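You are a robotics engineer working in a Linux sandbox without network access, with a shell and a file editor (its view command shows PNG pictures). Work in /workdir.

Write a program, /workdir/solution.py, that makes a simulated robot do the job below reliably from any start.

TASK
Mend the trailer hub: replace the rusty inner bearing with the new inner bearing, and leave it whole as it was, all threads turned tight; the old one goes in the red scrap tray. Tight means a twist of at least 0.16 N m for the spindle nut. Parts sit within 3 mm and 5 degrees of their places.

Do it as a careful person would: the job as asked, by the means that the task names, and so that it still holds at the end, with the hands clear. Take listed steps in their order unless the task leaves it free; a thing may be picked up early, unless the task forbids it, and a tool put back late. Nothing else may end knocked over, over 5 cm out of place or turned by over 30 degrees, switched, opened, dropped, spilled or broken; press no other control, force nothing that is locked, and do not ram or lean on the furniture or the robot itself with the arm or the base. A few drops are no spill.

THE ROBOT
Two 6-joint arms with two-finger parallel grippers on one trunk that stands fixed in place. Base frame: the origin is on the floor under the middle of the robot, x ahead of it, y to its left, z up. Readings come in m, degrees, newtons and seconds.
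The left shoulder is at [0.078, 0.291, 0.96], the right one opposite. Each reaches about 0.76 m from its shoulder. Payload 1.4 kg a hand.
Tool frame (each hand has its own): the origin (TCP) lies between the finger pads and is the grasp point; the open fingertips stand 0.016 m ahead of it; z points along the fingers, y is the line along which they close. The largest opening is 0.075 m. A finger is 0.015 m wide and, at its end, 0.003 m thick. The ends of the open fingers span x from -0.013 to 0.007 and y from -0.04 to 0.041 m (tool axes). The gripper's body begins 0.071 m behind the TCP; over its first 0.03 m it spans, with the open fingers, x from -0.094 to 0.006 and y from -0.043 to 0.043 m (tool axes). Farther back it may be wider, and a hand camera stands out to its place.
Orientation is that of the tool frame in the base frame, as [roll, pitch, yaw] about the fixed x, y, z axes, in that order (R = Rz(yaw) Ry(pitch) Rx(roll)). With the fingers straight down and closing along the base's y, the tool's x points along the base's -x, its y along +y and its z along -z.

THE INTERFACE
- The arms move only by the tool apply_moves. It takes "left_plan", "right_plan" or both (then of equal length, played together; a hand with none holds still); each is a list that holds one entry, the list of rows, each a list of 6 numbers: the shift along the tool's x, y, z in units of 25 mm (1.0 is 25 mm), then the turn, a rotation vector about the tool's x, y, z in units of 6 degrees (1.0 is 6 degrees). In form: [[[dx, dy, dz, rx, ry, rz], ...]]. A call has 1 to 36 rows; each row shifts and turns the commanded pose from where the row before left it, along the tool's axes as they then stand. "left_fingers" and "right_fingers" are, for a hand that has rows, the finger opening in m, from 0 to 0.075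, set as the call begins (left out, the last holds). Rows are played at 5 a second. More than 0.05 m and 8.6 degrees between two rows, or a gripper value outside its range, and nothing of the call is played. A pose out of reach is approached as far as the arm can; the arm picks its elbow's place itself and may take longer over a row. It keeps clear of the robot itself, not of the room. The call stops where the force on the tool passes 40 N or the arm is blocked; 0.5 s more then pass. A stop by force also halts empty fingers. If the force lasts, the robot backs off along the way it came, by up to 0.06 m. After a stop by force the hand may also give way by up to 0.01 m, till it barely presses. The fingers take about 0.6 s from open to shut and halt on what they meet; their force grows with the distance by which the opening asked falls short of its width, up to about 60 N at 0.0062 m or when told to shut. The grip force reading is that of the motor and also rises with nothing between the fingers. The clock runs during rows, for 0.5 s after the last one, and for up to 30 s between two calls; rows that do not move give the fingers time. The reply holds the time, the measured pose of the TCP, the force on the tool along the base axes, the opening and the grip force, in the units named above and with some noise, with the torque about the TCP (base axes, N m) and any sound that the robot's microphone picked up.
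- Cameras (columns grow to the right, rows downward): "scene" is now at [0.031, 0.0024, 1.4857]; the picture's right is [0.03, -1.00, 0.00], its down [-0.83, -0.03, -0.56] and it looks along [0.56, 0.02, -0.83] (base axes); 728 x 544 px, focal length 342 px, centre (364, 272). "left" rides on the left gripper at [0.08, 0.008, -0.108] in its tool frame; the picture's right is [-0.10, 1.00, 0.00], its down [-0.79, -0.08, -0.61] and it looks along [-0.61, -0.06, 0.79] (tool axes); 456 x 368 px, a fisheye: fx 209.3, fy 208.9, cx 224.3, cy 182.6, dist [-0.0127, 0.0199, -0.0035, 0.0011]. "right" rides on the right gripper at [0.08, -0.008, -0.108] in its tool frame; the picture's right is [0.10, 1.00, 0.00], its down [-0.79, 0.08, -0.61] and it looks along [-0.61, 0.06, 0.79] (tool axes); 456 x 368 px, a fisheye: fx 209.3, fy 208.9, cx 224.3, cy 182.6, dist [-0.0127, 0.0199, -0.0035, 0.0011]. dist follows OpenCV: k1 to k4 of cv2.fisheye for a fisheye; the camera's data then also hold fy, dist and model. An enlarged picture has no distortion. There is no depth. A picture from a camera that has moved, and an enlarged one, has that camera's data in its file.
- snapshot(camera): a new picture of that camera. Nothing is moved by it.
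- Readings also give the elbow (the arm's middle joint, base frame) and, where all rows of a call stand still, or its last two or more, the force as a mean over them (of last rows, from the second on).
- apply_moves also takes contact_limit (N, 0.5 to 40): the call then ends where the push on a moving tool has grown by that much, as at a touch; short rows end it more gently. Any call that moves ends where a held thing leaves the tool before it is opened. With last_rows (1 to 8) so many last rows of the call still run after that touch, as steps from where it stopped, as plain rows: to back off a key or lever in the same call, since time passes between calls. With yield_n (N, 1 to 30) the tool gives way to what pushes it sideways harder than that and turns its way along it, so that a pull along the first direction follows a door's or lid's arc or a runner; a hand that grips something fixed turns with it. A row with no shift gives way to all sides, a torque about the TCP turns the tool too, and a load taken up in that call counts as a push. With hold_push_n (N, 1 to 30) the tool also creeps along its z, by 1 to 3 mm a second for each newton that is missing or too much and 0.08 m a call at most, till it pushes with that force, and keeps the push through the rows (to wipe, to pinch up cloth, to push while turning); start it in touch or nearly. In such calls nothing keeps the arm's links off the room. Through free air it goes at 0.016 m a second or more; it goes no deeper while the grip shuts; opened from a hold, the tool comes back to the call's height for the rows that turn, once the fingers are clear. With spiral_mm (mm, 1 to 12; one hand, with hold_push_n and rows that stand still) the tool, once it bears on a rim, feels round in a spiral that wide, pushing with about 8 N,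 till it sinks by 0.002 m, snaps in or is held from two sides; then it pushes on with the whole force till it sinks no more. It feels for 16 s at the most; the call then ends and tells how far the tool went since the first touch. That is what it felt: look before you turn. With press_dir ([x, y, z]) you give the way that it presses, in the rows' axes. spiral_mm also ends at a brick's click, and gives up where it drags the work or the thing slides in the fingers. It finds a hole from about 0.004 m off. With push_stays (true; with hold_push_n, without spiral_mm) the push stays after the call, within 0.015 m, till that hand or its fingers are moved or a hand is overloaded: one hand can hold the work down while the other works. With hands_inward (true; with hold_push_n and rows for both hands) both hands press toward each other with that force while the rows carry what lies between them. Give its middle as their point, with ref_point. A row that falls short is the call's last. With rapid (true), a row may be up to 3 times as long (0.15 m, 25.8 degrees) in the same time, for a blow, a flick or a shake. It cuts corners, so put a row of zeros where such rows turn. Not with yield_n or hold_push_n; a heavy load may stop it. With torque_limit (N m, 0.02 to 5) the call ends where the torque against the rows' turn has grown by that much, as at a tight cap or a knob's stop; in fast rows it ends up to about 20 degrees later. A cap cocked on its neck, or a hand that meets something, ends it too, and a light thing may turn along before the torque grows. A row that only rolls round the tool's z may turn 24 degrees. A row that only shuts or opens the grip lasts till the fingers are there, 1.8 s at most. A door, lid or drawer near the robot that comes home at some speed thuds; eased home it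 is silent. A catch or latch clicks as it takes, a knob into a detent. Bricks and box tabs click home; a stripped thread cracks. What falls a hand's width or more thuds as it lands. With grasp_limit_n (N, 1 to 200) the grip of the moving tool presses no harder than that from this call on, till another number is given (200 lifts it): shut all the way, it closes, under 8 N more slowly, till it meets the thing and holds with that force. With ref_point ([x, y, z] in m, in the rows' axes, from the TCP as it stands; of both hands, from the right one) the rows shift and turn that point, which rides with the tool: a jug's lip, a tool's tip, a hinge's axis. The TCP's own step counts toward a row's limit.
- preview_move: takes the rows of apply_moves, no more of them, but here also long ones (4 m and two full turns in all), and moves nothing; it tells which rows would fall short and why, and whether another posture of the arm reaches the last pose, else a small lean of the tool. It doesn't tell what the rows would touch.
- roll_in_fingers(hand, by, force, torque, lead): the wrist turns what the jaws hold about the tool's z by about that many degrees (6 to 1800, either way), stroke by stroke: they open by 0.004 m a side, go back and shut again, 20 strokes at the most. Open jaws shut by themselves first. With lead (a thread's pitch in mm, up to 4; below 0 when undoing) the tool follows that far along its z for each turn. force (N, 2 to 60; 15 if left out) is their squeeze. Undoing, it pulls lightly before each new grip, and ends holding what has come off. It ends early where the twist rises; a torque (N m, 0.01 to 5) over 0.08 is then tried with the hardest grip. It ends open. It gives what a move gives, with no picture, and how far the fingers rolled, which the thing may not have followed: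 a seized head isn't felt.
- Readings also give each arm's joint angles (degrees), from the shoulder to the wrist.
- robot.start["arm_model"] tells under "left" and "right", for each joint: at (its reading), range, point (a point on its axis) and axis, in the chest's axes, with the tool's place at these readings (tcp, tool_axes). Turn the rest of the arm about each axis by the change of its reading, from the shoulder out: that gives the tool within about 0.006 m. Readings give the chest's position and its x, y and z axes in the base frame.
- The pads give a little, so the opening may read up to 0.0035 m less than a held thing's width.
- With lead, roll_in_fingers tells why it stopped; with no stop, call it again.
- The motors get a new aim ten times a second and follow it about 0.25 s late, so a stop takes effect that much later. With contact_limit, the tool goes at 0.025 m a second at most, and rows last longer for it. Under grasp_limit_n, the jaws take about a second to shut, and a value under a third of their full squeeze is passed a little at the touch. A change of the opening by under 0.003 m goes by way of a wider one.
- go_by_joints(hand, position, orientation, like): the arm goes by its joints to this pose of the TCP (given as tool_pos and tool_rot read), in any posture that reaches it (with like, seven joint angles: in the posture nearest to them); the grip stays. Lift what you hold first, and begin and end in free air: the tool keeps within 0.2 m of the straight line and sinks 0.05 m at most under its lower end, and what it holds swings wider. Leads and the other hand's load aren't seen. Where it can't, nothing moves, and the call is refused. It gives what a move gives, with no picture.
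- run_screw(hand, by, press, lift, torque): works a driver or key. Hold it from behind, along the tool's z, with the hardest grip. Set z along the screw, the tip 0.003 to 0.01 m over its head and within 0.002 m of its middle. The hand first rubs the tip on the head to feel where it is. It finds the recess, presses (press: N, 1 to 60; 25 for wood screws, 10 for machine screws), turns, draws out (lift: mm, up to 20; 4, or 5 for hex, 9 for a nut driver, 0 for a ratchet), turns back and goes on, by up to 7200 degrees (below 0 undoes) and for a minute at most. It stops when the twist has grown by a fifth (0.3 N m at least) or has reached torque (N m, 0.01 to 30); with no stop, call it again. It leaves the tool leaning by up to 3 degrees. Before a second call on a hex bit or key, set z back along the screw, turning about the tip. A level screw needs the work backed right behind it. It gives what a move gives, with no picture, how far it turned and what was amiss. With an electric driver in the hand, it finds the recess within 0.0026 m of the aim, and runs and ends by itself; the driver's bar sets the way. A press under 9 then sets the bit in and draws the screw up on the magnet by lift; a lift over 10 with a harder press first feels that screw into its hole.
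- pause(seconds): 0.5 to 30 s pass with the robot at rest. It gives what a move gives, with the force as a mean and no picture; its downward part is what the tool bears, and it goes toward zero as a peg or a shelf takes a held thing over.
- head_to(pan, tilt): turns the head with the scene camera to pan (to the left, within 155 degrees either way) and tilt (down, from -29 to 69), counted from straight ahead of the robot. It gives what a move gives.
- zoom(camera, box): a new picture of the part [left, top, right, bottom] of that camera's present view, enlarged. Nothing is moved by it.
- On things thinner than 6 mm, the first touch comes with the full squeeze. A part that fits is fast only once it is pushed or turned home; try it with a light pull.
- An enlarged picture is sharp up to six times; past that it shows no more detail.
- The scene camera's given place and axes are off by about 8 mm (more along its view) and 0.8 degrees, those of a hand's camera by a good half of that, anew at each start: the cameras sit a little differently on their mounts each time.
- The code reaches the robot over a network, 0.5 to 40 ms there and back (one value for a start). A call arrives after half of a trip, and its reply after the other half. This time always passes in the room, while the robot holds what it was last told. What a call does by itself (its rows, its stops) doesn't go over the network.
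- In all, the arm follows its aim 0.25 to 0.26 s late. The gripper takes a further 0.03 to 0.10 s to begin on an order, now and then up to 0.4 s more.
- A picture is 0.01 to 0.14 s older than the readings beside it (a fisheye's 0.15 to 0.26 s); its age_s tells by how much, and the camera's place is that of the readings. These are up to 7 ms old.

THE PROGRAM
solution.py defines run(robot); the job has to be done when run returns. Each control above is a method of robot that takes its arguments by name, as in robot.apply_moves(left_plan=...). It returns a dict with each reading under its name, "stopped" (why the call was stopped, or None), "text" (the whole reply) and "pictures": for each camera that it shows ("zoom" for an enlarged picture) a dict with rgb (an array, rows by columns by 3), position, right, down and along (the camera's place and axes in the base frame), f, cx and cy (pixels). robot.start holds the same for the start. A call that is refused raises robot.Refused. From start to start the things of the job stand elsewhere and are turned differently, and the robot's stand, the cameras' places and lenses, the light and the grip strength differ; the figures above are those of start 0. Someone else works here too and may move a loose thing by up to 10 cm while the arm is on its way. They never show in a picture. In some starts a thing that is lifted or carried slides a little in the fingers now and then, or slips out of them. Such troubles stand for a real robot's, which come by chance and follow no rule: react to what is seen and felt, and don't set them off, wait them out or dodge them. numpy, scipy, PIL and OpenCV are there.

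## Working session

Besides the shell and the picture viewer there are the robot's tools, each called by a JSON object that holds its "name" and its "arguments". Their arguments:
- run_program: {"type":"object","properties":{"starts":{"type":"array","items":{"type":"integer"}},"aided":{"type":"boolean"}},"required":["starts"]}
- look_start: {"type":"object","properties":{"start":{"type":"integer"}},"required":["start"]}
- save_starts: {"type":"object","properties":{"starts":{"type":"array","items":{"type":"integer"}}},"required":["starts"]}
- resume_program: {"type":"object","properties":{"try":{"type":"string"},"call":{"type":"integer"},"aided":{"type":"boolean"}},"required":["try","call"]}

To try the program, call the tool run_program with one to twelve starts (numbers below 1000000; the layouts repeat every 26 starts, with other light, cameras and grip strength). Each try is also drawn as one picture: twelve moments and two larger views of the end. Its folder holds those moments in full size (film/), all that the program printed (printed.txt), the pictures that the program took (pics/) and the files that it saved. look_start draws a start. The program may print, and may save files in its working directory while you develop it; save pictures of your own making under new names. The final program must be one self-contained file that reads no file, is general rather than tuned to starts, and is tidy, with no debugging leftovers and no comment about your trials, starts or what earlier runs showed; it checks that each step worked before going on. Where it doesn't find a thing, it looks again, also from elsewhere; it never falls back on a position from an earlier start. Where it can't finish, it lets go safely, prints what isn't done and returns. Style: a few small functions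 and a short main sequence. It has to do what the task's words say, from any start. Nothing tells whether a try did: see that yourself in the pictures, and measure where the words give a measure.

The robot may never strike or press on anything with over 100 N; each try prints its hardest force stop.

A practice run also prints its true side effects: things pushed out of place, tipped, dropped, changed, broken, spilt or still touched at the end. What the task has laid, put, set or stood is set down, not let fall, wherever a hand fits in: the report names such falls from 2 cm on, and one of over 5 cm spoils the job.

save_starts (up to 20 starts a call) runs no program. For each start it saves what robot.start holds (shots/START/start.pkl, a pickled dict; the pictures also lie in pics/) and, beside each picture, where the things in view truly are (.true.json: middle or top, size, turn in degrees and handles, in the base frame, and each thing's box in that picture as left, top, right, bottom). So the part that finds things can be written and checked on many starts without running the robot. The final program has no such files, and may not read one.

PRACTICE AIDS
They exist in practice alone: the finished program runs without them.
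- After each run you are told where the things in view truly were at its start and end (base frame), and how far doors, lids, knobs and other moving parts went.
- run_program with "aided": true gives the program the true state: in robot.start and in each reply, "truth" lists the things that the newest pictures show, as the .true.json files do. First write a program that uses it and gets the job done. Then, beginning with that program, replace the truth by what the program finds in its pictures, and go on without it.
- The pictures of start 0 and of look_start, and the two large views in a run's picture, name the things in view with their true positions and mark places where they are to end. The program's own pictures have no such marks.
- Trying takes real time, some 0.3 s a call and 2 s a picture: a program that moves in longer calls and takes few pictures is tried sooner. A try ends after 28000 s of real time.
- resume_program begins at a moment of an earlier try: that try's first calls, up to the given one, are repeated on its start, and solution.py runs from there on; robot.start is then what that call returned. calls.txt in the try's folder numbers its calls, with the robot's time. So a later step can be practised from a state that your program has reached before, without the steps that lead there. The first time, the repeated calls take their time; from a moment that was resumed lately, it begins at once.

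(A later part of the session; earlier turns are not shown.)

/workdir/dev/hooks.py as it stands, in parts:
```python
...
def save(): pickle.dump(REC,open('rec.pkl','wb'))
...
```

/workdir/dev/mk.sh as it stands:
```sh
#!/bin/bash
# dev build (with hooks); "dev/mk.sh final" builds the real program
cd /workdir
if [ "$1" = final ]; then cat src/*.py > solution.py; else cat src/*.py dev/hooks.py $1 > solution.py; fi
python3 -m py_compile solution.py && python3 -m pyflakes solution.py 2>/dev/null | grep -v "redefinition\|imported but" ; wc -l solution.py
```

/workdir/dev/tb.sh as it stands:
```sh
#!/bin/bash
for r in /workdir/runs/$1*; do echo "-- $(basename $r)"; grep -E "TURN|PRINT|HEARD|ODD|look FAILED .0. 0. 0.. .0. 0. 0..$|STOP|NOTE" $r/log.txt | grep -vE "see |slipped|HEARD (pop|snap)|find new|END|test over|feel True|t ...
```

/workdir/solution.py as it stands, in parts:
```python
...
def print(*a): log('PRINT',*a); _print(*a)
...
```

```bash
cd /workdir; for r in runs/054_*; do echo $r; grep -E "TURN|PRINT|ODD|STOP|NOTE" $r/log.txt | grep -vE "see |HEARD (pop|snap)|feel True|torque grew" | sed -E 's/array//g; s/ previews.*call/ #/; s/pick \[[^]]*\]/pick/; s/ t\[[^]]*\]//g; s/\.[0-9]([] ,])/\1/g; s/NOTE //; s/[()'"'"']//g' | cut -c1-150 | head -20; done
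```

```text
runs/054_start243
   6 find new bearing [59 -149 20] y0 true [62., -149., 18.], 123, 0
  62 === TURN left new bearing [-127 100 17] y-15 tilt 0 pick y-30 yY 60 -> [-139 141 24] y-86, tilt 84, yY 4 # 78
  88 find new bearing [-142 121 0] y180 true [-140., 122., 18.], -66, 180
  88 === TURN left new bearing [-142 121 0] y180 tilt 179 pick y180 yY 90 -> [-142 141 21] y-107, tilt 105, yY 163 # 135
 315 find new bearing [-140 140 17] y70 true [-138., 147., 30.], -11, 104
 315 === TURN left new bearing [-140 140 17] y70 tilt 104 pick y-107 yY 163 -> [-140 147. 24] y75, tilt 20, yY 165 # 303
 382 find new bearing [-140 152. 16] y-0 true [-139., 152., 18.], -41, 0
 413 PRINT the new bearing is not where it should be
 419 find new bearing [-114 66 18] y-0 true [-112., 67., 18.], -43, 0
 463 END new [-0, 0, 0. ], -38, 0
runs/054_start250
   7 find new bearing [56 -197 20. ] y120 true [58., -197., 18.], -96, 0
  65 === TURN left new bearing [-131 98 15] y-29 tilt 1 pick y-30 yY 60 -> [-135 157 24] y61, tilt 84, yY 151 # 88
  92 find new bearing [-122 177 -0] y180 true [-121., 178., 18.], -77, 180
  92 === TURN left new bearing [-122 177 -0] y180 tilt 178 pick y180 yY 90 -> [-135 157 21] y-120, tilt 105, yY 150 # 143
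 129 PRINT the fingers have no room round the new bearing
 129 === TURN left new bearing [-120 177 0] y180 tilt 179 pick y150 yY 60 -> [-144 142 21] y-120, tilt 105, yY 150 # 165
 335 find new bearing [-143 142 17] y55 true [-142., 149., 30.], -17, 104
 335 === TURN left new bearing [-143 142 17] y55 tilt 104 pick y-117 yY 153 -> [-141 147 24] y62, tilt 20, yY 152 # 333
 405 find new bearing [-138 151 15] y-60 true [-138., 151., 18.], -65, 0
 450 END new [-0, 0, 0. ], -75, 0
runs/054_start260
   7 find new bearing [-50. -167 17] y-60 true [-48., -167., 18.], 95, 0
  62 === TURN left new bearing [-131 97 17] y-13 tilt 0 pick y0 yY 90 -> [-137 158 24] y75, tilt 84, yY 165 # 66
  91 find new bearing [-134 181 1] y180 true [-131., 182., 18.], 138, 180
  91 === TURN left new bearing [-134 181 1] y180 tilt 179 pick y180 yY 90 -> [-142 141 21] y-104, tilt 105, yY 166 # 130
 322 find new bearing [-142. 139 18] y76 true [-137., 148., 30.], -177, 104
 322 === TURN left new bearing [-142. 139 18] y76 tilt 104 pick y-105 yY 165 -> [-140 147. 24] y75, tilt 20, yY 165 # 296
 391 find new bearing [-141 149 15] y0 true [-140., 149., 18.], 110, 0
 437 END new [-0, 0, 0. ], 102, 0
```

```bash
cd /workdir; dev/mk.sh final; diff -r src dev/src_v10 && echo same; python3 - <<'EOF'
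import re,ast,builtins
s=open('/workdir/solution.py').read(); t=ast.parse(s)
names=[n.name for n in ast.walk(t) if isinstance(n,(ast.FunctionDef,ast.ClassDef))]+[x.id for n in t.body if isinstance(n,ast.Assign) for tt in n.targets for x in ast.walk(tt) if isinstance(x,ast.Name)]
print('unused',[n for n in names if len(re.findall(r'\b'+n+r'\b',s))<2])
bound={n.id for n in ast.walk(t) if isinstance(n,ast.Name) and isinstance(n.ctx,ast.Store)}|set(names)|{a.arg for a in ast.walk(t) if isinstance(a,ast.arg)}|{(a.asname or a.name) for n in ast.walk(t) if isinstance(n,(ast.Import,ast.ImportFrom)) for a in n.names}|set(dir(builtins))|{n.name for n in ast.walk(t) if isinstance(n,ast.ExceptHandler)}
print('undefined',{n.id for n in ast.walk(t) if isinstance(n,ast.Name)}-bound)
print('long',[(i+1,len(l)) for i,l in enumerate(s.split('\n')) if len(l)>133])
EOF
grep -nE "open\(|pickle|truth|DEV|TODO|trial|print\(" solution.py; sed -n '/^class Part/,/^def turned/p' solution.py | head -42; sed -n '/^def park/,$p' solution.py
```

```text
1378 solution.py
same
unused []
undefined set()
long [(1147, 142), (1150, 135), (1270, 135)]
1309:            print(trouble)
1335:            print(trouble)
1376:        print(f'Stopped: {trouble}. Not done:', ', '.join(undone))
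class Part:
    """A round part, described from the middle of its top face; pose is where that was last seen."""

    def __init__(self, name, width, height, seat, depth, profile, marks=(), symmetry=0, posts=(), snaps=False,
                 tilts=(0, 20, 90, 180), redness=(-.2, .15)):
        self.name, self.width, self.height, self.snaps = name, width, height, snaps
        self.seat = seat  # height of the top face when the part is set on the spindle
        self.depth = depth  # of the fingertips below the top face when it is held
        self.profile = profile  # (radius, z) of its rims, from the upper bore round the outside to the lower bore
        self.tilts, self.lies = tilts, tilts[:3][-1]  # about how it may come to rest, and how when on its side
        self.redness = redness  # the range of log(red / green) that its colour shows
        self.rings = np.vstack([ring(*rim) for rim in profile[:2] if rim[0]])
        self.edges, self.symmetry = np.vstack([self.rings, *marks]), symmetry
        self.posts = np.array([[0, 0, 0, width / 2], *posts])  # upright cylinders (x, y, top, radius) that it fills
        self.radius, self.proud = self.posts[:, 3].max(), self.posts[:, 2].max() + depth + .002  # proud: a lift that frees it
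        self.opening = min(.075, width + .018)
        self.pose = UP * seat, LEVEL
        self.missed, self.tried = [], []  # poses in which the hand did not find it, and the hand's axes in vain tries

    def fallen(self, pose):
        """Whether it has to be turned up before it can be carried."""
        return self.lies >= 90 and tilt(pose) > 35

    def middle(self, pose):
        return pose[0] - pose[1][:, 2] * self.height / 2

    def around(self, middle, axes):
        return middle + axes[:, 2] * self.height / 2, axes

    def half_height(self, axes):
        return (self.height * abs(axes[2, 2]) + self.width * np.hypot(*axes[:2, 2])) / 2

    def cylinders(self, pose):
        """Upright cylinders (x, y, top, radius) that hold the part in this pose."""
        slope = np.hypot(*pose[1][:2, 2])
        posts = np.c_[placed(self.posts[:, :3], pose) + self.posts[:, 3:] * slope * UP, self.posts[:, 3]]
        posts[0] = *self.middle(pose) + UP * self.half_height(pose[1]), (self.width + self.height * slope) / 2
        return posts

    def edges_along(self, sight):
        """The edge elements that show along a line of sight, which is given in the part's own axes."""
        bore, *rims, _ = self.profile[::1 if sight[2] < 0 else -1]
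def park(bench, part, wish):
    bring(bench, part, lambda: bench.free_spot(part, wish))


def mount(bench, part):
    bring(bench, part, lambda: UP * part.seat)


def scrap(bench, part):
    for _ in range(3):
        bring(bench, part, lambda: bench.find_tray() + UP * part.height)
        if np.linalg.norm((part.pose[0] - bench.find_tray())[:2]) < .04:
            return
    raise Trouble(f'the {part.name} is not in the scrap tray')


def screw(bench, nut, work):
    """Unscrew or tighten the nut, beginning anew if the hand is stopped or misses it."""
    for _ in range(3):
        try:
            return work(bench, nut)
        except Again as trouble:
            print(trouble)
            bench.arms[Wrench.side].fingers(nut.opening)
    raise Trouble(f'the {nut.name} cannot be turned')


def steps(bench):
    """The job, step by step: what is to be done, and how."""
    parts = bench.parts
    yield 'find the tray and the new bearing', bench.begin
    for name, wish in PARKING.items():
        if name == 'nut':
            yield 'unscrew the spindle nut', partial(screw, bench, parts[name], unscrew)
        yield f'take off the {parts[name].name}', partial(park, bench, parts[name], wish)
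    yield 'scrap the rusty bearing', partial(scrap, bench, parts['old'])
    for name in ('new', *reversed(PARKING)):
        yield f'put on the {parts[name].name}', partial(mount, bench, parts[name])
        if name == 'nut':
            yield 'tighten the spindle nut', partial(screw, bench, parts[name], tighten)
    yield 'take the hand away', bench.clear


def give_up(bench):
    """Set down what is held, let go and take the hand away."""
    arm, failures = bench.busy, (Trouble, bench.robot.Refused)
    with suppress(*failures):
        if arm.part:
            set_aside(bench, arm)
    with suppress(*failures):
        arm.part = None
        arm.fingers(min(.075, arm.width + .015))
        bench.clear()


def run(robot):
    bench = Bench(robot)
    undone = dict(steps(bench))
    try:
        for name in list(undone):
            undone[name]()
            del undone[name]
    except (Trouble, robot.Refused) as trouble:
        print(f'Stopped: {trouble}. Not done:', ', '.join(undone))
        if bench.busy:
            give_up(bench)
```

```bash
cd /workdir; ls; wc -l solution.py; dev/mk.sh final; wc -l solution.py; head -40 solution.py
```

```text
__pycache__
dev
pics
runs
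shots
solution.py
src
start0
1378 solution.py
1378 solution.py
1378 solution.py
"""Replace the inner bearing of the trailer hub.

Places are in the job frame: its origin is on the spindle's axis at the top of the board, its axes
run along the board's edges (x away from the robot, y to the left, z up). A pose is (position, rotation).
"""
from contextlib import suppress
from functools import partial
from itertools import product
from operator import itemgetter

import cv2
import numpy as np
from scipy.spatial.transform import Rotation

UP = np.array([0., 0., 1.])
LEVEL = np.eye(3)


# ---------------------------------------------------------------- geometry

def vec(*values):
    return np.array(values, float)


def rot(turn):
    return Rotation.from_rotvec(turn).as_matrix()


def rotvec(R):
    return Rotation.from_matrix(R).as_rotvec()


def about_z(degrees):
    return rot(UP * np.radians(degrees))


def about_y(degrees):
    return rot(vec(0, np.radians(degrees), 0))
```

{"name": "run_program", "arguments": {"starts": [1009,1010,1011,1012,1013], "aided": false}}

```text
start 1009: the program ran to its end; ended at 705 s after 806 calls; force stops 0; side effects: none; picture: runs/055_start1009/film.png
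truly, at the start (base frame, m): new inner bearing middle [0.54, -0.033, 0.758], turned -95.0 degrees; four stud aluminum hub middle [0.54, 0.165, 0.805], turned -90.0 degrees; tall dust cap middle [0.54, 0.165, 0.843], turned -90.0 degrees; scrap top [0.435, -0.125, 0.753], turned -90.0 degrees; red scrap tray middle [0.435, -0.125, 0.761], turned -90.0 degrees; hub job board middle [0.505, 0.165, 0.748], turned -90.0 degrees; spindle stand middle [0.54, 0.165, 0.805], turned -90.0 degrees
truly, at the end (base frame, m): four stud aluminum hub middle [0.539, 0.165, 0.805], turned -88.0 degrees; tall dust cap middle [0.539, 0.165, 0.843], turned -90.0 degrees; rusty inner bearing middle [0.436, -0.127, 0.762], turned -123.0 degrees; scrap top [0.434, -0.127, 0.753], turned -90.0 degrees; red scrap tray middle [0.434, -0.127, 0.761], turned -90.0 degrees

start 1010: the program ran to its end; ended at 695 s after 780 calls; force stops 0; side effects: none; picture: runs/055_start1010/film.png
truly, at the start (base frame, m): new inner bearing middle [0.516, 0.03, 0.758], turned 159.0 degrees; four stud aluminum hub middle [0.54, 0.165, 0.805], turned -90.0 degrees; tall dust cap middle [0.54, 0.165, 0.843], turned -90.0 degrees; scrap top [0.435, -0.125, 0.753], turned -90.0 degrees; red scrap tray middle [0.435, -0.125, 0.761], turned -90.0 degrees
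truly, at the end (base frame, m): four stud aluminum hub middle [0.539, 0.165, 0.805], turned -88.0 degrees; tall dust cap middle [0.539, 0.165, 0.843], turned -90.0 degrees; rusty inner bearing middle [0.438, -0.125, 0.762], turned -125.0 degrees; scrap top [0.435, -0.125, 0.753], turned -90.0 degrees; red scrap tray middle [0.435, -0.125, 0.761], turned -90.0 degrees

start 1011: the program ran to its end; ended at 777 s after 856 calls; force stops 0; side effects: none; picture: runs/055_start1011/film.png
truly, at the start (base frame, m): new inner bearing middle [0.557, -0.034, 0.758], turned 166.0 degrees; four stud aluminum hub middle [0.49, 0.115, 0.805], turned -90.0 degrees; tall dust cap middle [0.49, 0.115, 0.843], turned -90.0 degrees; scrap top [0.424, -0.145, 0.753], turned -155.0 degrees; red scrap tray middle [0.424, -0.145, 0.761], turned -155.0 degrees; hub job board middle [0.455, 0.115, 0.748], turned -90.0 degrees; spindle stand middle [0.49, 0.115, 0.805], turned -90.0 degrees
truly, at the end (base frame, m): four stud aluminum hub middle [0.49, 0.116, 0.805], turned -90.0 degrees; tall dust cap middle [0.49, 0.116, 0.843], turned -92.0 degrees; rusty inner bearing middle [0.427, -0.143, 0.762], turned -118.0 degrees; scrap top [0.424, -0.145, 0.753], turned -155.0 degrees; red scrap tray middle [0.424, -0.145, 0.761], turned -155.0 degrees
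the hub slipped from the fingers

start 1012: the program ran to its end; ended at 732 s after 844 calls; force stops 0; side effects: none; picture: runs/055_start1012/film.png
truly, at the start (base frame, m): new inner bearing middle [0.49, 0.004, 0.758], turned -109.0 degrees; four stud aluminum hub middle [0.54, 0.165, 0.805], turned -90.0 degrees; tall dust cap middle [0.54, 0.165, 0.843], turned -90.0 degrees; scrap top [0.435, -0.125, 0.753], turned -90.0 degrees; red scrap tray middle [0.435, -0.125, 0.761], turned -90.0 degrees
truly, at the end (base frame, m): four stud aluminum hub middle [0.54, 0.164, 0.805], turned -90.0 degrees; tall dust cap middle [0.54, 0.164, 0.843], turned -89.0 degrees; rusty inner bearing middle [0.436, -0.126, 0.762], turned -123.0 degrees; scrap top [0.435, -0.125, 0.753], turned -90.0 degrees; red scrap tray middle [0.435, -0.125, 0.761], turned -90.0 degrees

start 1013: the program ran to its end; ended at 715 s after 900 calls; force stops 0; side effects: none; picture: runs/055_start1013/film.png
truly, at the start (base frame, m): new inner bearing middle [0.527, -0.067, 0.758], turned 104.0 degrees; four stud aluminum hub middle [0.54, 0.165, 0.805], turned -90.0 degrees; tall dust cap middle [0.54, 0.165, 0.843], turned -90.0 degrees; scrap top [0.435, -0.125, 0.753], turned -90.0 degrees; red scrap tray middle [0.435, -0.125, 0.761], turned -90.0 degrees; hub job board middle [0.505, 0.165, 0.748], turned -90.0 degrees; spindle stand middle [0.54, 0.165, 0.805], turned -90.0 degrees
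truly, at the end (base frame, m): four stud aluminum hub middle [0.541, 0.166, 0.805], turned -90.0 degrees; tall dust cap middle [0.541, 0.166, 0.843], turned -90.0 degrees; rusty inner bearing middle [0.434, -0.132, 0.762], turned -124.0 degrees; scrap top [0.435, -0.125, 0.753], turned -90.0 degrees; red scrap tray middle [0.435, -0.125, 0.761], turned -90.0 degrees
```

View /workdir/runs/055_start1009/film.png

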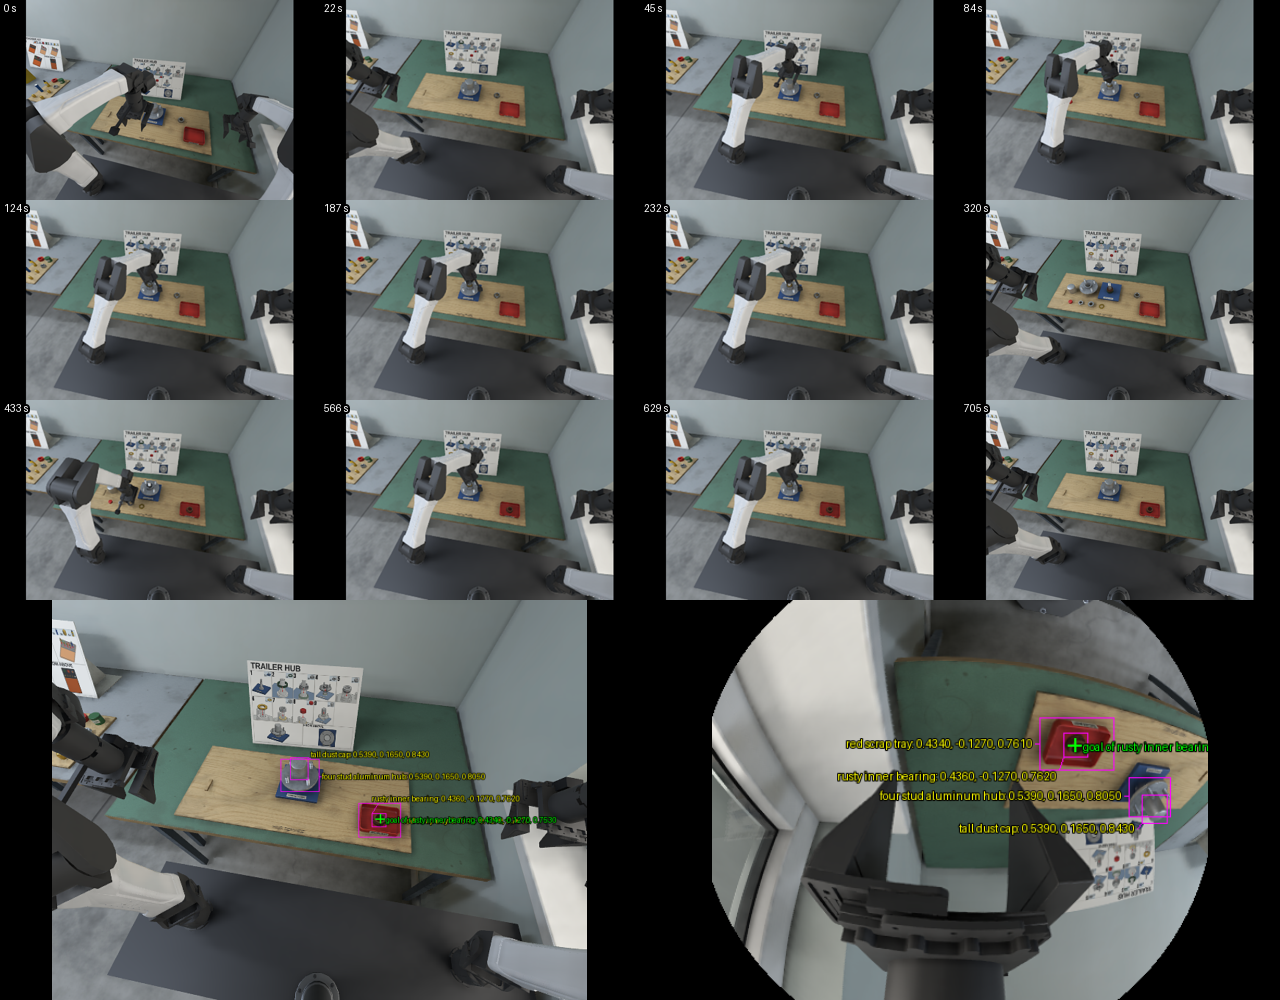

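View /workdir/runs/055_start1011/film.png

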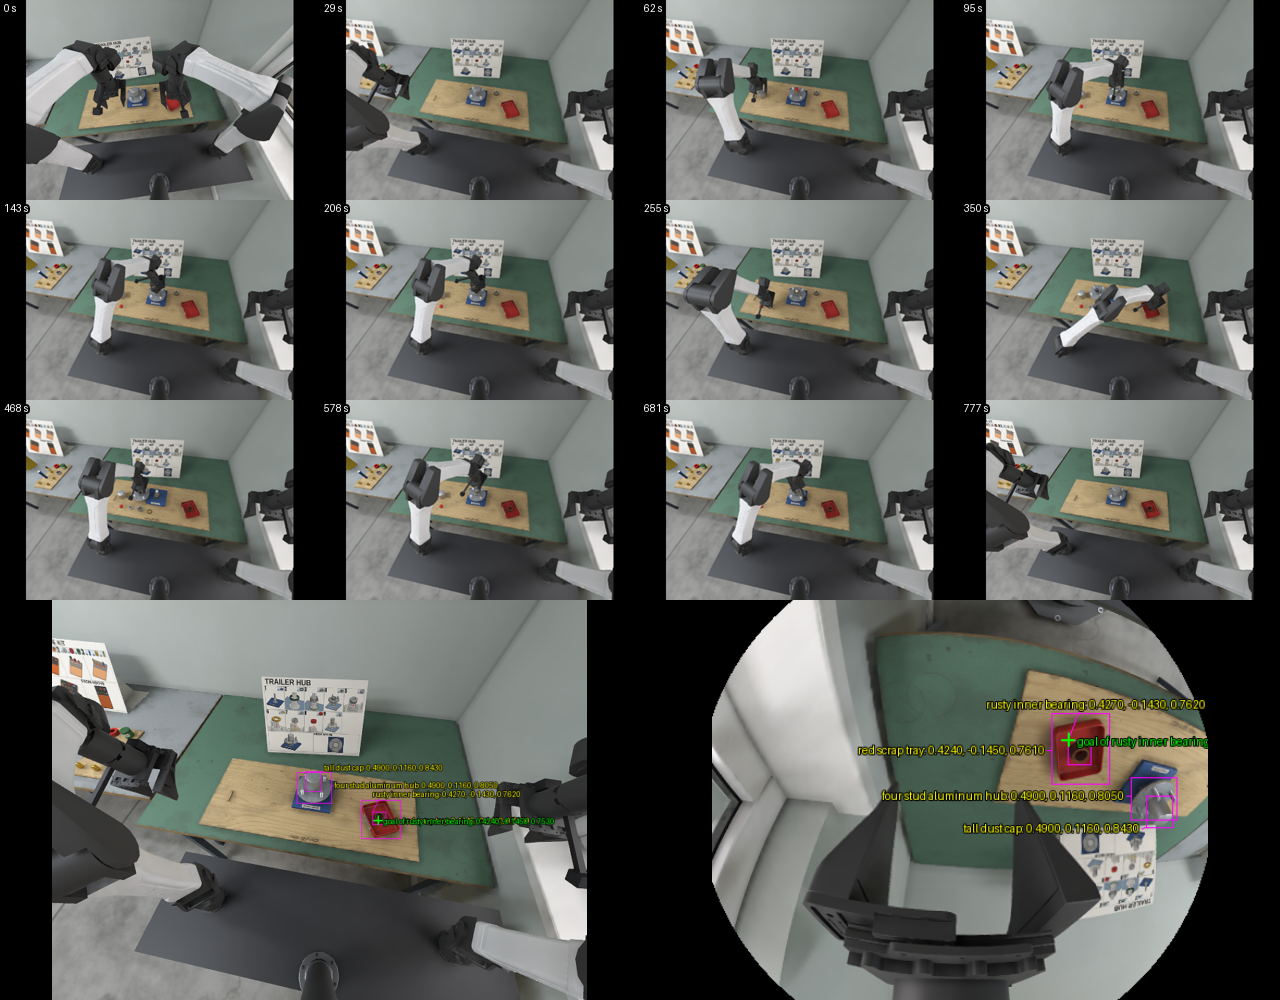

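```bash
cd /workdir; for d in runs/055_*; do echo $d; cat $d/printed.txt; done
```

```text
runs/055_start1009
runs/055_start1010
runs/055_start1011
the hub slipped from the fingers
runs/055_start1012
runs/055_start1013
```

{"name": "run_program", "arguments": {"starts": [1014,1015,1016,1017,1018,1019], "aided": false}}

```text
start 1014: the program ran to its end; ended at 729 s after 855 calls; force stops 0; side effects: none; picture: runs/056_start1014/film.png
truly, at the start (base frame, m): new inner bearing middle [0.492, -0.052, 0.758], turned 95.0 degrees; four stud aluminum hub middle [0.54, 0.115, 0.805], turned -90.0 degrees; tall dust cap middle [0.54, 0.115, 0.843], turned -90.0 degrees; scrap top [0.435, -0.175, 0.753], turned -90.0 degrees; red scrap tray middle [0.435, -0.175, 0.761], turned -90.0 degrees; hub job board middle [0.505, 0.115, 0.748], turned -90.0 degrees; spindle stand middle [0.54, 0.115, 0.805], turned -90.0 degrees
truly, at the end (base frame, m): four stud aluminum hub middle [0.539, 0.115, 0.805], turned -89.0 degrees; tall dust cap middle [0.539, 0.115, 0.843], turned -90.0 degrees; rusty inner bearing middle [0.438, -0.177, 0.762], turned -122.0 degrees; scrap top [0.435, -0.175, 0.753], turned -90.0 degrees; red scrap tray middle [0.435, -0.175, 0.761], turned -90.0 degrees

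start 1015: the program ran to its end; ended at 743 s after 833 calls; force stops 0; side effects: none; picture: runs/056_start1015/film.png
truly, at the start (base frame, m): new inner bearing middle [0.558, -0.084, 0.758], turned 45.0 degrees; four stud aluminum hub middle [0.49, 0.115, 0.805], turned -90.0 degrees; tall dust cap middle [0.49, 0.115, 0.843], turned -90.0 degrees; scrap top [0.407, -0.088, 0.753], turned 77.0 degrees; red scrap tray middle [0.407, -0.088, 0.761], turned 77.0 degrees; hub job board middle [0.455, 0.115, 0.748], turned -90.0 degrees; spindle stand middle [0.49, 0.115, 0.805], turned -90.0 degrees
truly, at the end (base frame, m): four stud aluminum hub middle [0.49, 0.116, 0.805], turned -89.0 degrees; tall dust cap middle [0.49, 0.116, 0.843], turned -89.0 degrees; rusty inner bearing middle [0.406, -0.092, 0.762], turned -116.0 degrees; scrap top [0.405, -0.091, 0.753], turned 78.0 degrees; red scrap tray middle [0.405, -0.091, 0.761], turned 78.0 degrees
the new bearing is not where it should be

start 1016: the program ran to its end; ended at 695 s after 777 calls; force stops 0; side effects: none; picture: runs/056_start1016/film.png
truly, at the start (base frame, m): new inner bearing middle [0.512, -0.042, 0.758], turned -12.0 degrees; four stud aluminum hub middle [0.44, 0.115, 0.805], turned -90.0 degrees; tall dust cap middle [0.44, 0.115, 0.843], turned -90.0 degrees; scrap top [0.335, -0.175, 0.753], turned -90.0 degrees; red scrap tray middle [0.335, -0.175, 0.761], turned -90.0 degrees; hub job board middle [0.405, 0.115, 0.748], turned -90.0 degrees; spindle stand middle [0.44, 0.115, 0.805], turned -90.0 degrees
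truly, at the end (base frame, m): four stud aluminum hub middle [0.44, 0.116, 0.805], turned -90.0 degrees; tall dust cap middle [0.44, 0.116, 0.843], turned -91.0 degrees; rusty inner bearing middle [0.335, -0.178, 0.762], turned -126.0 degrees; scrap top [0.336, -0.175, 0.753], turned -90.0 degrees; red scrap tray middle [0.336, -0.175, 0.761], turned -90.0 degrees

start 1017: the program ran to its end; ended at 723 s after 814 calls; force stops 0; side effects: none; picture: runs/056_start1017/film.png
truly, at the start (base frame, m): new inner bearing middle [0.456, 0.008, 0.758], turned -29.0 degrees; four stud aluminum hub middle [0.54, 0.165, 0.805], turned -90.0 degrees; tall dust cap middle [0.54, 0.165, 0.843], turned -90.0 degrees; scrap top [0.435, -0.125, 0.753], turned -90.0 degrees; red scrap tray middle [0.435, -0.125, 0.761], turned -90.0 degrees
truly, at the end (base frame, m): four stud aluminum hub middle [0.54, 0.165, 0.805], turned -90.0 degrees; tall dust cap middle [0.54, 0.165, 0.843], turned -90.0 degrees; rusty inner bearing middle [0.437, -0.124, 0.762], turned -126.0 degrees; scrap top [0.435, -0.125, 0.753], turned -90.0 degrees; red scrap tray middle [0.435, -0.125, 0.761], turned -90.0 degrees

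start 1018: the program ran to its end; ended at 704 s after 804 calls; force stops 0; side effects: none; picture: runs/056_start1018/film.png
truly, at the start (base frame, m): new inner bearing middle [0.552, -0.045, 0.758], turned -136.0 degrees; four stud aluminum hub middle [0.49, 0.115, 0.805], turned -90.0 degrees; tall dust cap middle [0.49, 0.115, 0.843], turned -90.0 degrees; scrap top [0.405, -0.112, 0.753], turned 132.0 degrees; red scrap tray middle [0.405, -0.112, 0.761], turned 132.0 degrees; hub job board middle [0.455, 0.115, 0.748], turned -90.0 degrees; spindle stand middle [0.49, 0.115, 0.805], turned -90.0 degrees
truly, at the end (base frame, m): four stud aluminum hub middle [0.489, 0.114, 0.805], turned -89.0 degrees; tall dust cap middle [0.489, 0.114, 0.843], turned -89.0 degrees; rusty inner bearing middle [0.404, -0.113, 0.762], turned -118.0 degrees; scrap top [0.403, -0.114, 0.753], turned 132.0 degrees; red scrap tray middle [0.403, -0.114, 0.761], turned 132.0 degrees

start 1019: the program ran to its end; ended at 765 s after 792 calls; force stops 0; side effects: none; picture: runs/056_start1019/film.png
truly, at the start (base frame, m): new inner bearing middle [0.429, 0.031, 0.758], turned 49.0 degrees; four stud aluminum hub middle [0.54, 0.165, 0.805], turned -90.0 degrees; tall dust cap middle [0.54, 0.165, 0.843], turned -90.0 degrees; scrap top [0.566, -0.048, 0.753], turned 178.0 degrees; hub job board middle [0.505, 0.165, 0.748], turned -90.0 degrees; spindle stand middle [0.54, 0.165, 0.805], turned -90.0 degrees; red scrap tray middle [0.566, -0.048, 0.761], turned 178.0 degrees
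truly, at the end (base frame, m): four stud aluminum hub middle [0.539, 0.165, 0.805], turned -90.0 degrees; tall dust cap middle [0.539, 0.165, 0.843], turned -92.0 degrees; rusty inner bearing middle [0.569, -0.048, 0.762], turned -110.0 degrees; scrap top [0.566, -0.048, 0.753], turned 178.0 degrees
truly, parts that move: window handle turns from 0 (shut) to 90 (open) degrees: 0 at the start, 0 to 0 on the way, 0 at the end
the dust cap is not where it should be
```

```bash
cd /workdir
python3 - <<'E'
from PIL import Image
import glob
ds=sorted(glob.glob('runs/055_*')+glob.glob('runs/056_*'))
W,H=640,200
out=Image.new('RGB',(W*2,H*6))
for i,d in enumerate(ds):
    im=Image.open(d+'/film.png').crop((0,600,1280,1000)).resize((W,H))
    out.paste(im,((i%2)*W,(i//2)*H))
out.save('dev/ends_055_056.png')
print(ds)
E
ls runs/056_start1019 runs/056_start1019/film; ls runs/056_start1019/pics | wc -l; ls runs/056_start1019/pics | tail -20
```

```text
['runs/055_start1009', 'runs/055_start1010', 'runs/055_start1011', 'runs/055_start1012', 'runs/055_start1013', 'runs/056_start1014', 'runs/056_start1015', 'runs/056_start1016', 'runs/056_start1017', 'runs/056_start1018', 'runs/056_start1019']
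runs/056_start1019:
calls.txt
film
film.png
pics
printed.txt
solution.py

runs/056_start1019/film:
00_0s.png
01_23s.png
02_58s.png
03_90s.png
04_131s.png
05_195s.png
06_272s.png
07_364s.png
08_498s.png
09_589s.png
10_689s.png
11_765s.png
614
816_left.json
816_left.png
817_zoom.json
817_zoom.png
819_left.json
819_left.png
820_zoom.json
820_zoom.png
822_left.json
822_left.png
823_zoom.json
823_zoom.png
836_left.json
836_left.png
837_zoom.json
837_zoom.png
840_left.json
840_left.png
841_zoom.json
841_zoom.png
```

View /workdir/runs/056_start1019/film.png

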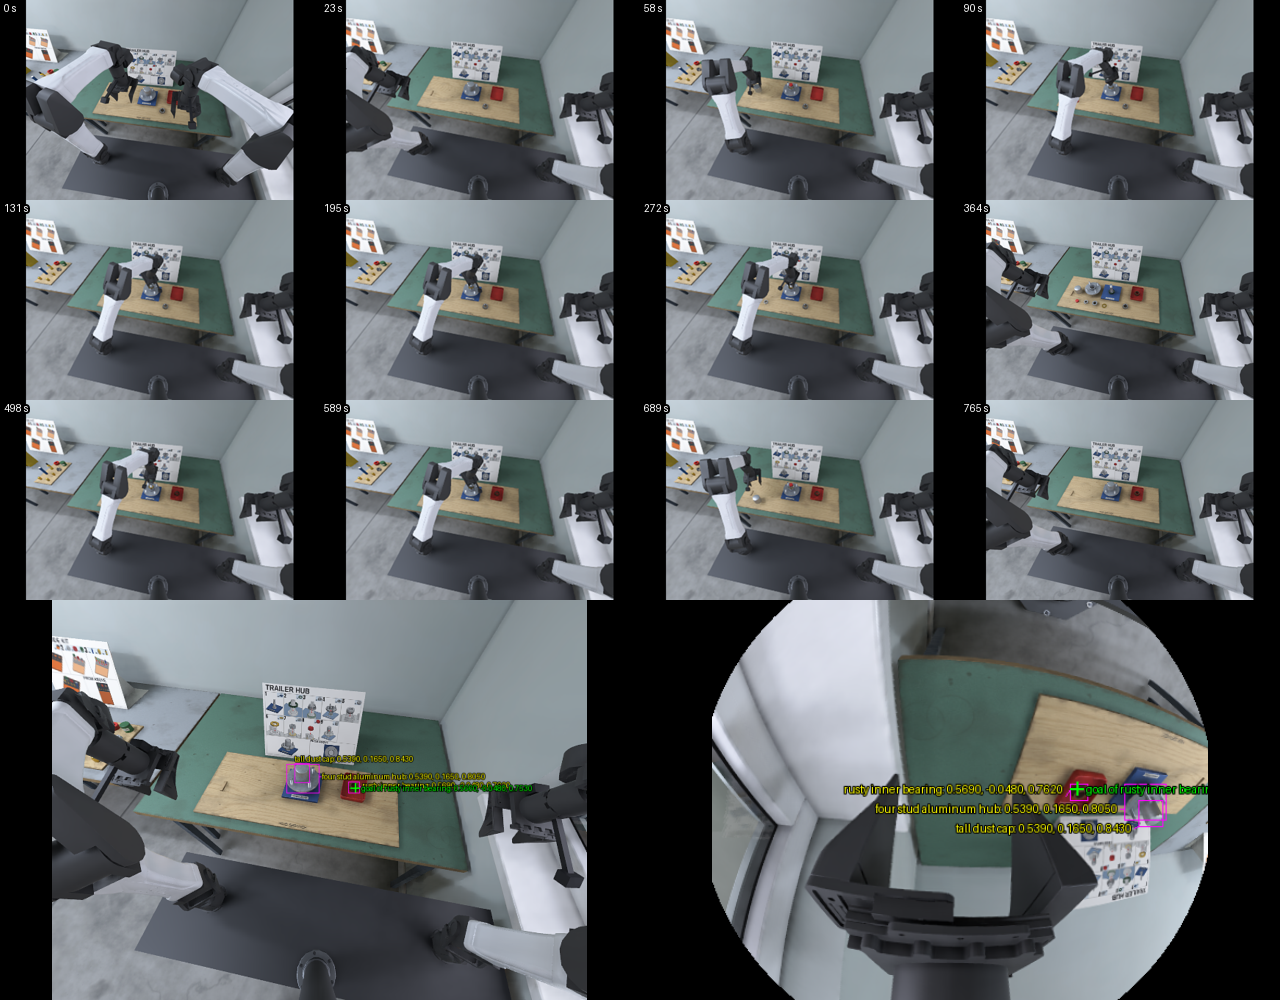

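View /workdir/dev/ends_055_056.png

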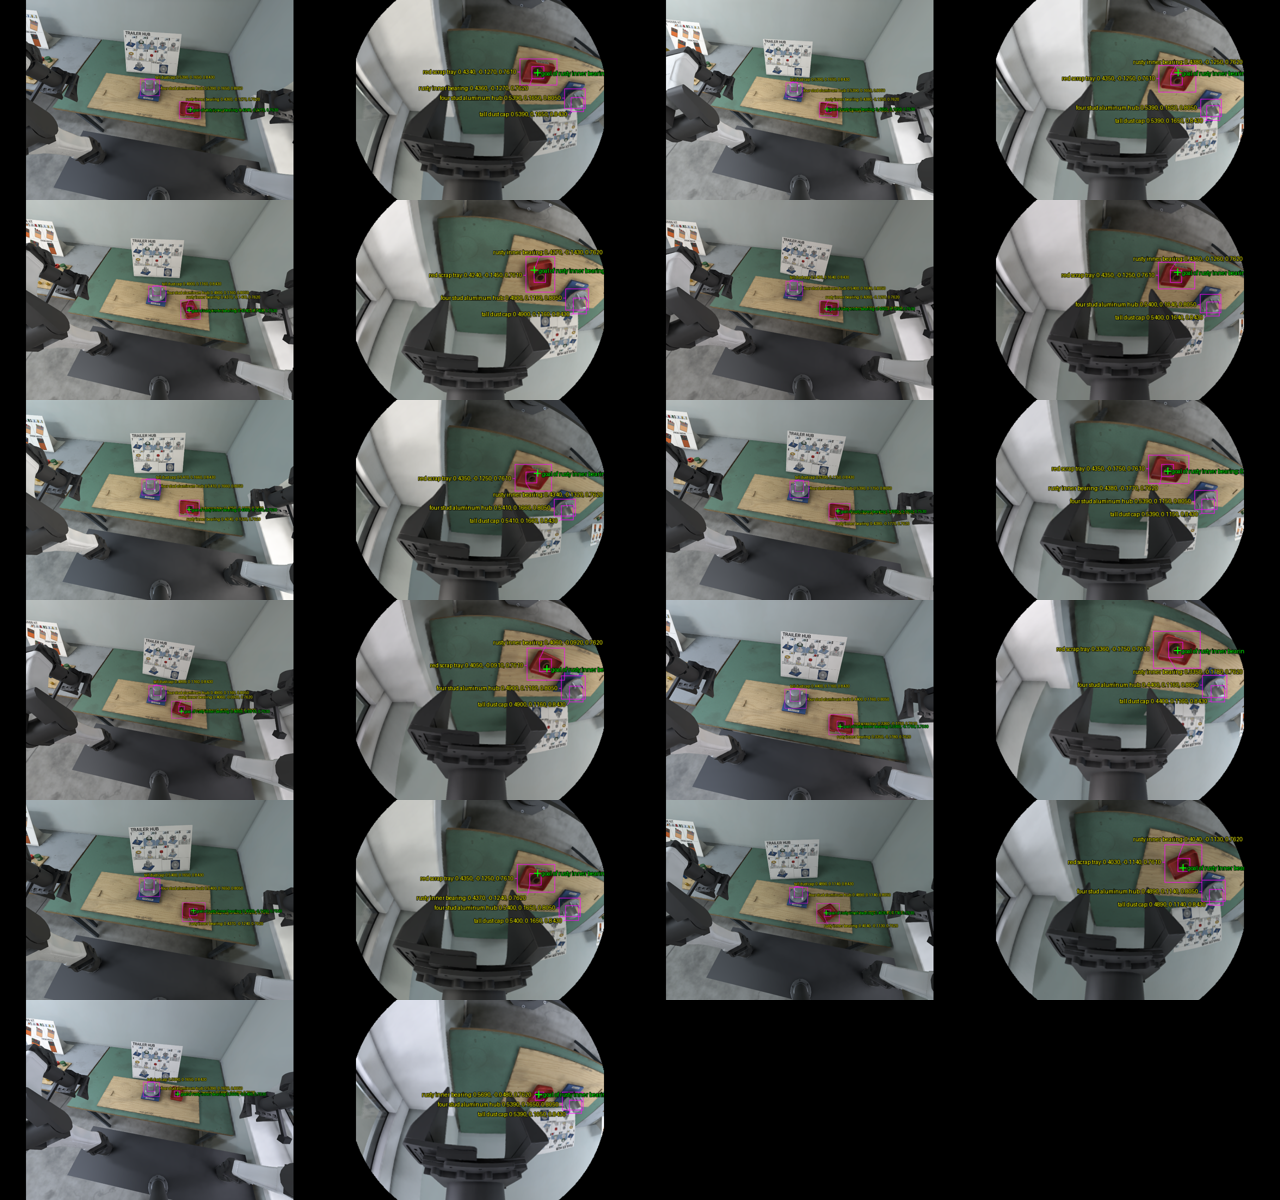

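```bash
cd /workdir; head -5 runs/056_start1019/calls.txt | cut -c1-300; grep -n -i "torque\|roll" runs/056_start1019/calls.txt | cut -c1-260 | tail -30; cmp solution.py runs/056_start1019/solution.py && echo same
```

```text
1 2.2 s apply_moves
2 4.5 s apply_moves
3 5.6 s head_to
4 5.6 s snapshot
5 6.9 s head_to
same
```

```bash
cd /workdir; sed -n '/^def tighten/,/^def /p' solution.py | head -80; grep -n "^def \|^class " solution.py | wc -l; tail -130 solution.py
```

```text
def tighten(bench, nut):
    """Screw the nut down till it twice stops the hand at the same place, with about double the twist asked for."""
    wrench = Wrench(bench, nut, -1)
    for _ in range(24):
        wrench.grip()
        stops = [np.inf]
        while wrench.swing(wrench.end, -.003, torque_limit=.3):
            stops.append(wrench.yaw)
            if stops[-2] - stops[-1] < 12:
                wrench.let_go()
                wrench.see_nut(wrench.end + 60)
                if nut.pose[0][2] > NUT_TIGHT + .003:
                    raise Again('the spindle nut jams before it is down')
                return
        wrench.go_back()
    raise Trouble('the spindle nut does not get tight')


# ---------------------------------------------------------------- the whole bench

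PARKING = dict(cap=vec(-.035, .275), lock=vec(-.13, .255), nut=vec(-.13, .18), washer=vec(-.135, .03), outer=vec(-.13, .105), hub=vec(0, .16))
BETWEEN_ARMS = vec(-.13, -.08)
HEAD_TURNS = ((10, 58), (-8, 52), (28, 62))
LOOKOUTS = (('left', .02, .12, -40), ('left', -.1, -.02, 0), ('left', .02, .3, -30), ('left', -.14, .2, -20), ('right', -.03, -.2, 20))


class Bench:
    """The board with all that is on it, as last seen, and the arms that work at it."""

    def __init__(self, robot):
        self.robot, self.parts, self.unknown = robot, make_parts(), []
        self.origin, self.tray = None, None
        self.arms, self.busy = {side: Arm(robot, side) for side in HOMES}, None

    def begin(self):
        for arm in self.arms.values():
            arm.go(at_height(arm.pose, max(.9, arm.pose[0][2])), (HOMES[arm.side], LEVEL), step=.045, fingers=.075)
        self.find_tray()
        self.find(self.parts['new'])

    def views(self):
        """Pictures of the board: from the head, turned one way after another, then from the hands, held over it."""
        self.clear()
        for pan, tilt in HEAD_TURNS:
            self.robot.head_to(pan=pan, tilt=tilt)
            view = snapshot(self.robot, 'scene')
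            given = view.pose
            view.pose = given[0] - find_board(view), given[1]
            if locate(view, np.repeat([.015, .02], 3), (8, 4, 2)) >= 100:
                self.origin = compose(given, inverse(view.pose))[0]
                yield view
        if self.origin is None:
            raise Trouble('the board is not to be seen')
        for side, x, y, turn in LOOKOUTS:
            arm, spot = self.use(side), vec(x, y, .14)
            pose = spot, about_z(bearing_to(arm, spot) + turn)
            if arm.lean_to_reach(0, lambda: arm.reaches([pose])):
                travel(self, arm, pose, .075)
                arm.look()
                yield arm.view

    def find_tray(self):
        for view in self.views():
            tray = find_tray(view)
            if tray is not None:
                self.tray = tray
                return tray
        raise Trouble('the scrap tray is not to be found')

    def find(self, part):
        """Look all over the board for a part; the more views that takes, the less evidence will do."""
        found = []
        for count, view in enumerate(self.views()):
            found += [(pose, score) for pose, score in search(view, part, self.floor(part)) if self.vacant(part, pose[0][:2])]
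            pose, score = max(found, key=itemgetter(1), default=(None, -np.inf))
            if score > 2 - .4 * count:
                part.pose = steadied(pose)
                return
        raise Trouble(f'the {part.name} is not to be found')

104
        if self.busy is not arm:
            self.clear()
        self.busy = arm
        if not arm.calibrated:
            arm.offset = -self.origin
        for x, y in ((-.06, .24), (-.1, .2), (-.15, .14), (0, .28)):
            spot = vec(x, y if side == 'left' else -y, .1), LEVEL
            if not arm.calibrated and arm.lean_to_reach(0, lambda: arm.reaches([raised(spot, .05), spot]), least=7):
                arm.go(raised(spot, .05), step=.045, fingers=.075)
                if arm.look(first=True):
                    arm.go(spot)
                    arm.look()
                    arm.calibrate()
        if not arm.calibrated:
            raise Trouble(f'the {side} hand camera does not find the board and the fingers')
        return arm


def search(view, part, floor):
    """The poses in which a picture seems to show a part on the floor, each with its evidence."""
    places = [place for y in (-.27, 0, .27) for place in likely_places(view.close_up(vec(-.03, y, 0), .2), part, floor)]
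    return [pair for ground, middle in places for pair in likely_poses(view.close_up(middle, 1.8 * part.radius), part, ground, middle)]


def recover(bench, part, trouble):
    """Set a part down if it is still held and find it again; one lost over the spindle is first sought on its seat."""
    arm = bench.busy
    if arm and arm.part:
        set_aside(bench, arm)
    elif not isinstance(trouble, Astray):
        return
    elif not isinstance(trouble, Slipped):
        part.missed.append(part.pose)
    else:
        lost_at, part.pose = part.pose[0], (UP * part.seat, LEVEL)
        if np.linalg.norm(lost_at[:2]) < .03:
            return
    if arm:
        arm.go(at_height(arm.pose, max(arm.pose[0][2], part.height + .05)), fingers=part.opening)
    bench.find(part)


def bring(bench, part, place):
    """Get a part to the place that a function names, however often it has to be found, turned up, taken anew or passed on."""
    trouble = None
    for _ in range(16):
        try:
            recover(bench, part, trouble)
            trouble = None
            if part.fallen(part.pose):
                moved = any(turn_up(bench, side, part) for side in HOMES)
            else:
                goal = place()
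                if any(carry(bench, side, part, goal) for side in HOMES):
                    return
                moved = any(carry(bench, side, part, bench.free_spot(part, BETWEEN_ARMS)) for side in HOMES)
            if not moved:
                raise Astray(f'the {part.name} is out of reach')
        except Again as again:
            trouble = again
            print(trouble)
    raise Trouble(f'the {part.name} keeps going astray')


def park(bench, part, wish):
    bring(bench, part, lambda: bench.free_spot(part, wish))


def mount(bench, part):
    bring(bench, part, lambda: UP * part.seat)


def scrap(bench, part):
    for _ in range(3):
        bring(bench, part, lambda: bench.find_tray() + UP * part.height)
        if np.linalg.norm((part.pose[0] - bench.find_tray())[:2]) < .04:
            return
    raise Trouble(f'the {part.name} is not in the scrap tray')


def screw(bench, nut, work):
    """Unscrew or tighten the nut, beginning anew if the hand is stopped or misses it."""
    for _ in range(3):
        try:
            return work(bench, nut)
        except Again as trouble:
            print(trouble)
            bench.arms[Wrench.side].fingers(nut.opening)
    raise Trouble(f'the {nut.name} cannot be turned')


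def steps(bench):
    """The job, step by step: what is to be done, and how."""
    parts = bench.parts
    yield 'find the tray and the new bearing', bench.begin
    for name, wish in PARKING.items():
        if name == 'nut':
            yield 'unscrew the spindle nut', partial(screw, bench, parts[name], unscrew)
        yield f'take off the {parts[name].name}', partial(park, bench, parts[name], wish)
    yield 'scrap the rusty bearing', partial(scrap, bench, parts['old'])
    for name in ('new', *reversed(PARKING)):
        yield f'put on the {parts[name].name}', partial(mount, bench, parts[name])
        if name == 'nut':
            yield 'tighten the spindle nut', partial(screw, bench, parts[name], tighten)
    yield 'take the hand away', bench.clear


def give_up(bench):
    """Set down what is held, let go and take the hand away."""
    arm, failures = bench.busy, (Trouble, bench.robot.Refused)
    with suppress(*failures):
        if arm.part:
            set_aside(bench, arm)
    with suppress(*failures):
        arm.part = None
        arm.fingers(min(.075, arm.width + .015))
        bench.clear()


def run(robot):
    bench = Bench(robot)
    undone = dict(steps(bench))
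    try:
        for name in list(undone):
            undone[name]()
            del undone[name]
    except (Trouble, robot.Refused) as trouble:
        print(f'Stopped: {trouble}. Not done:', ', '.join(undone))
        if bench.busy:
            give_up(bench)
```

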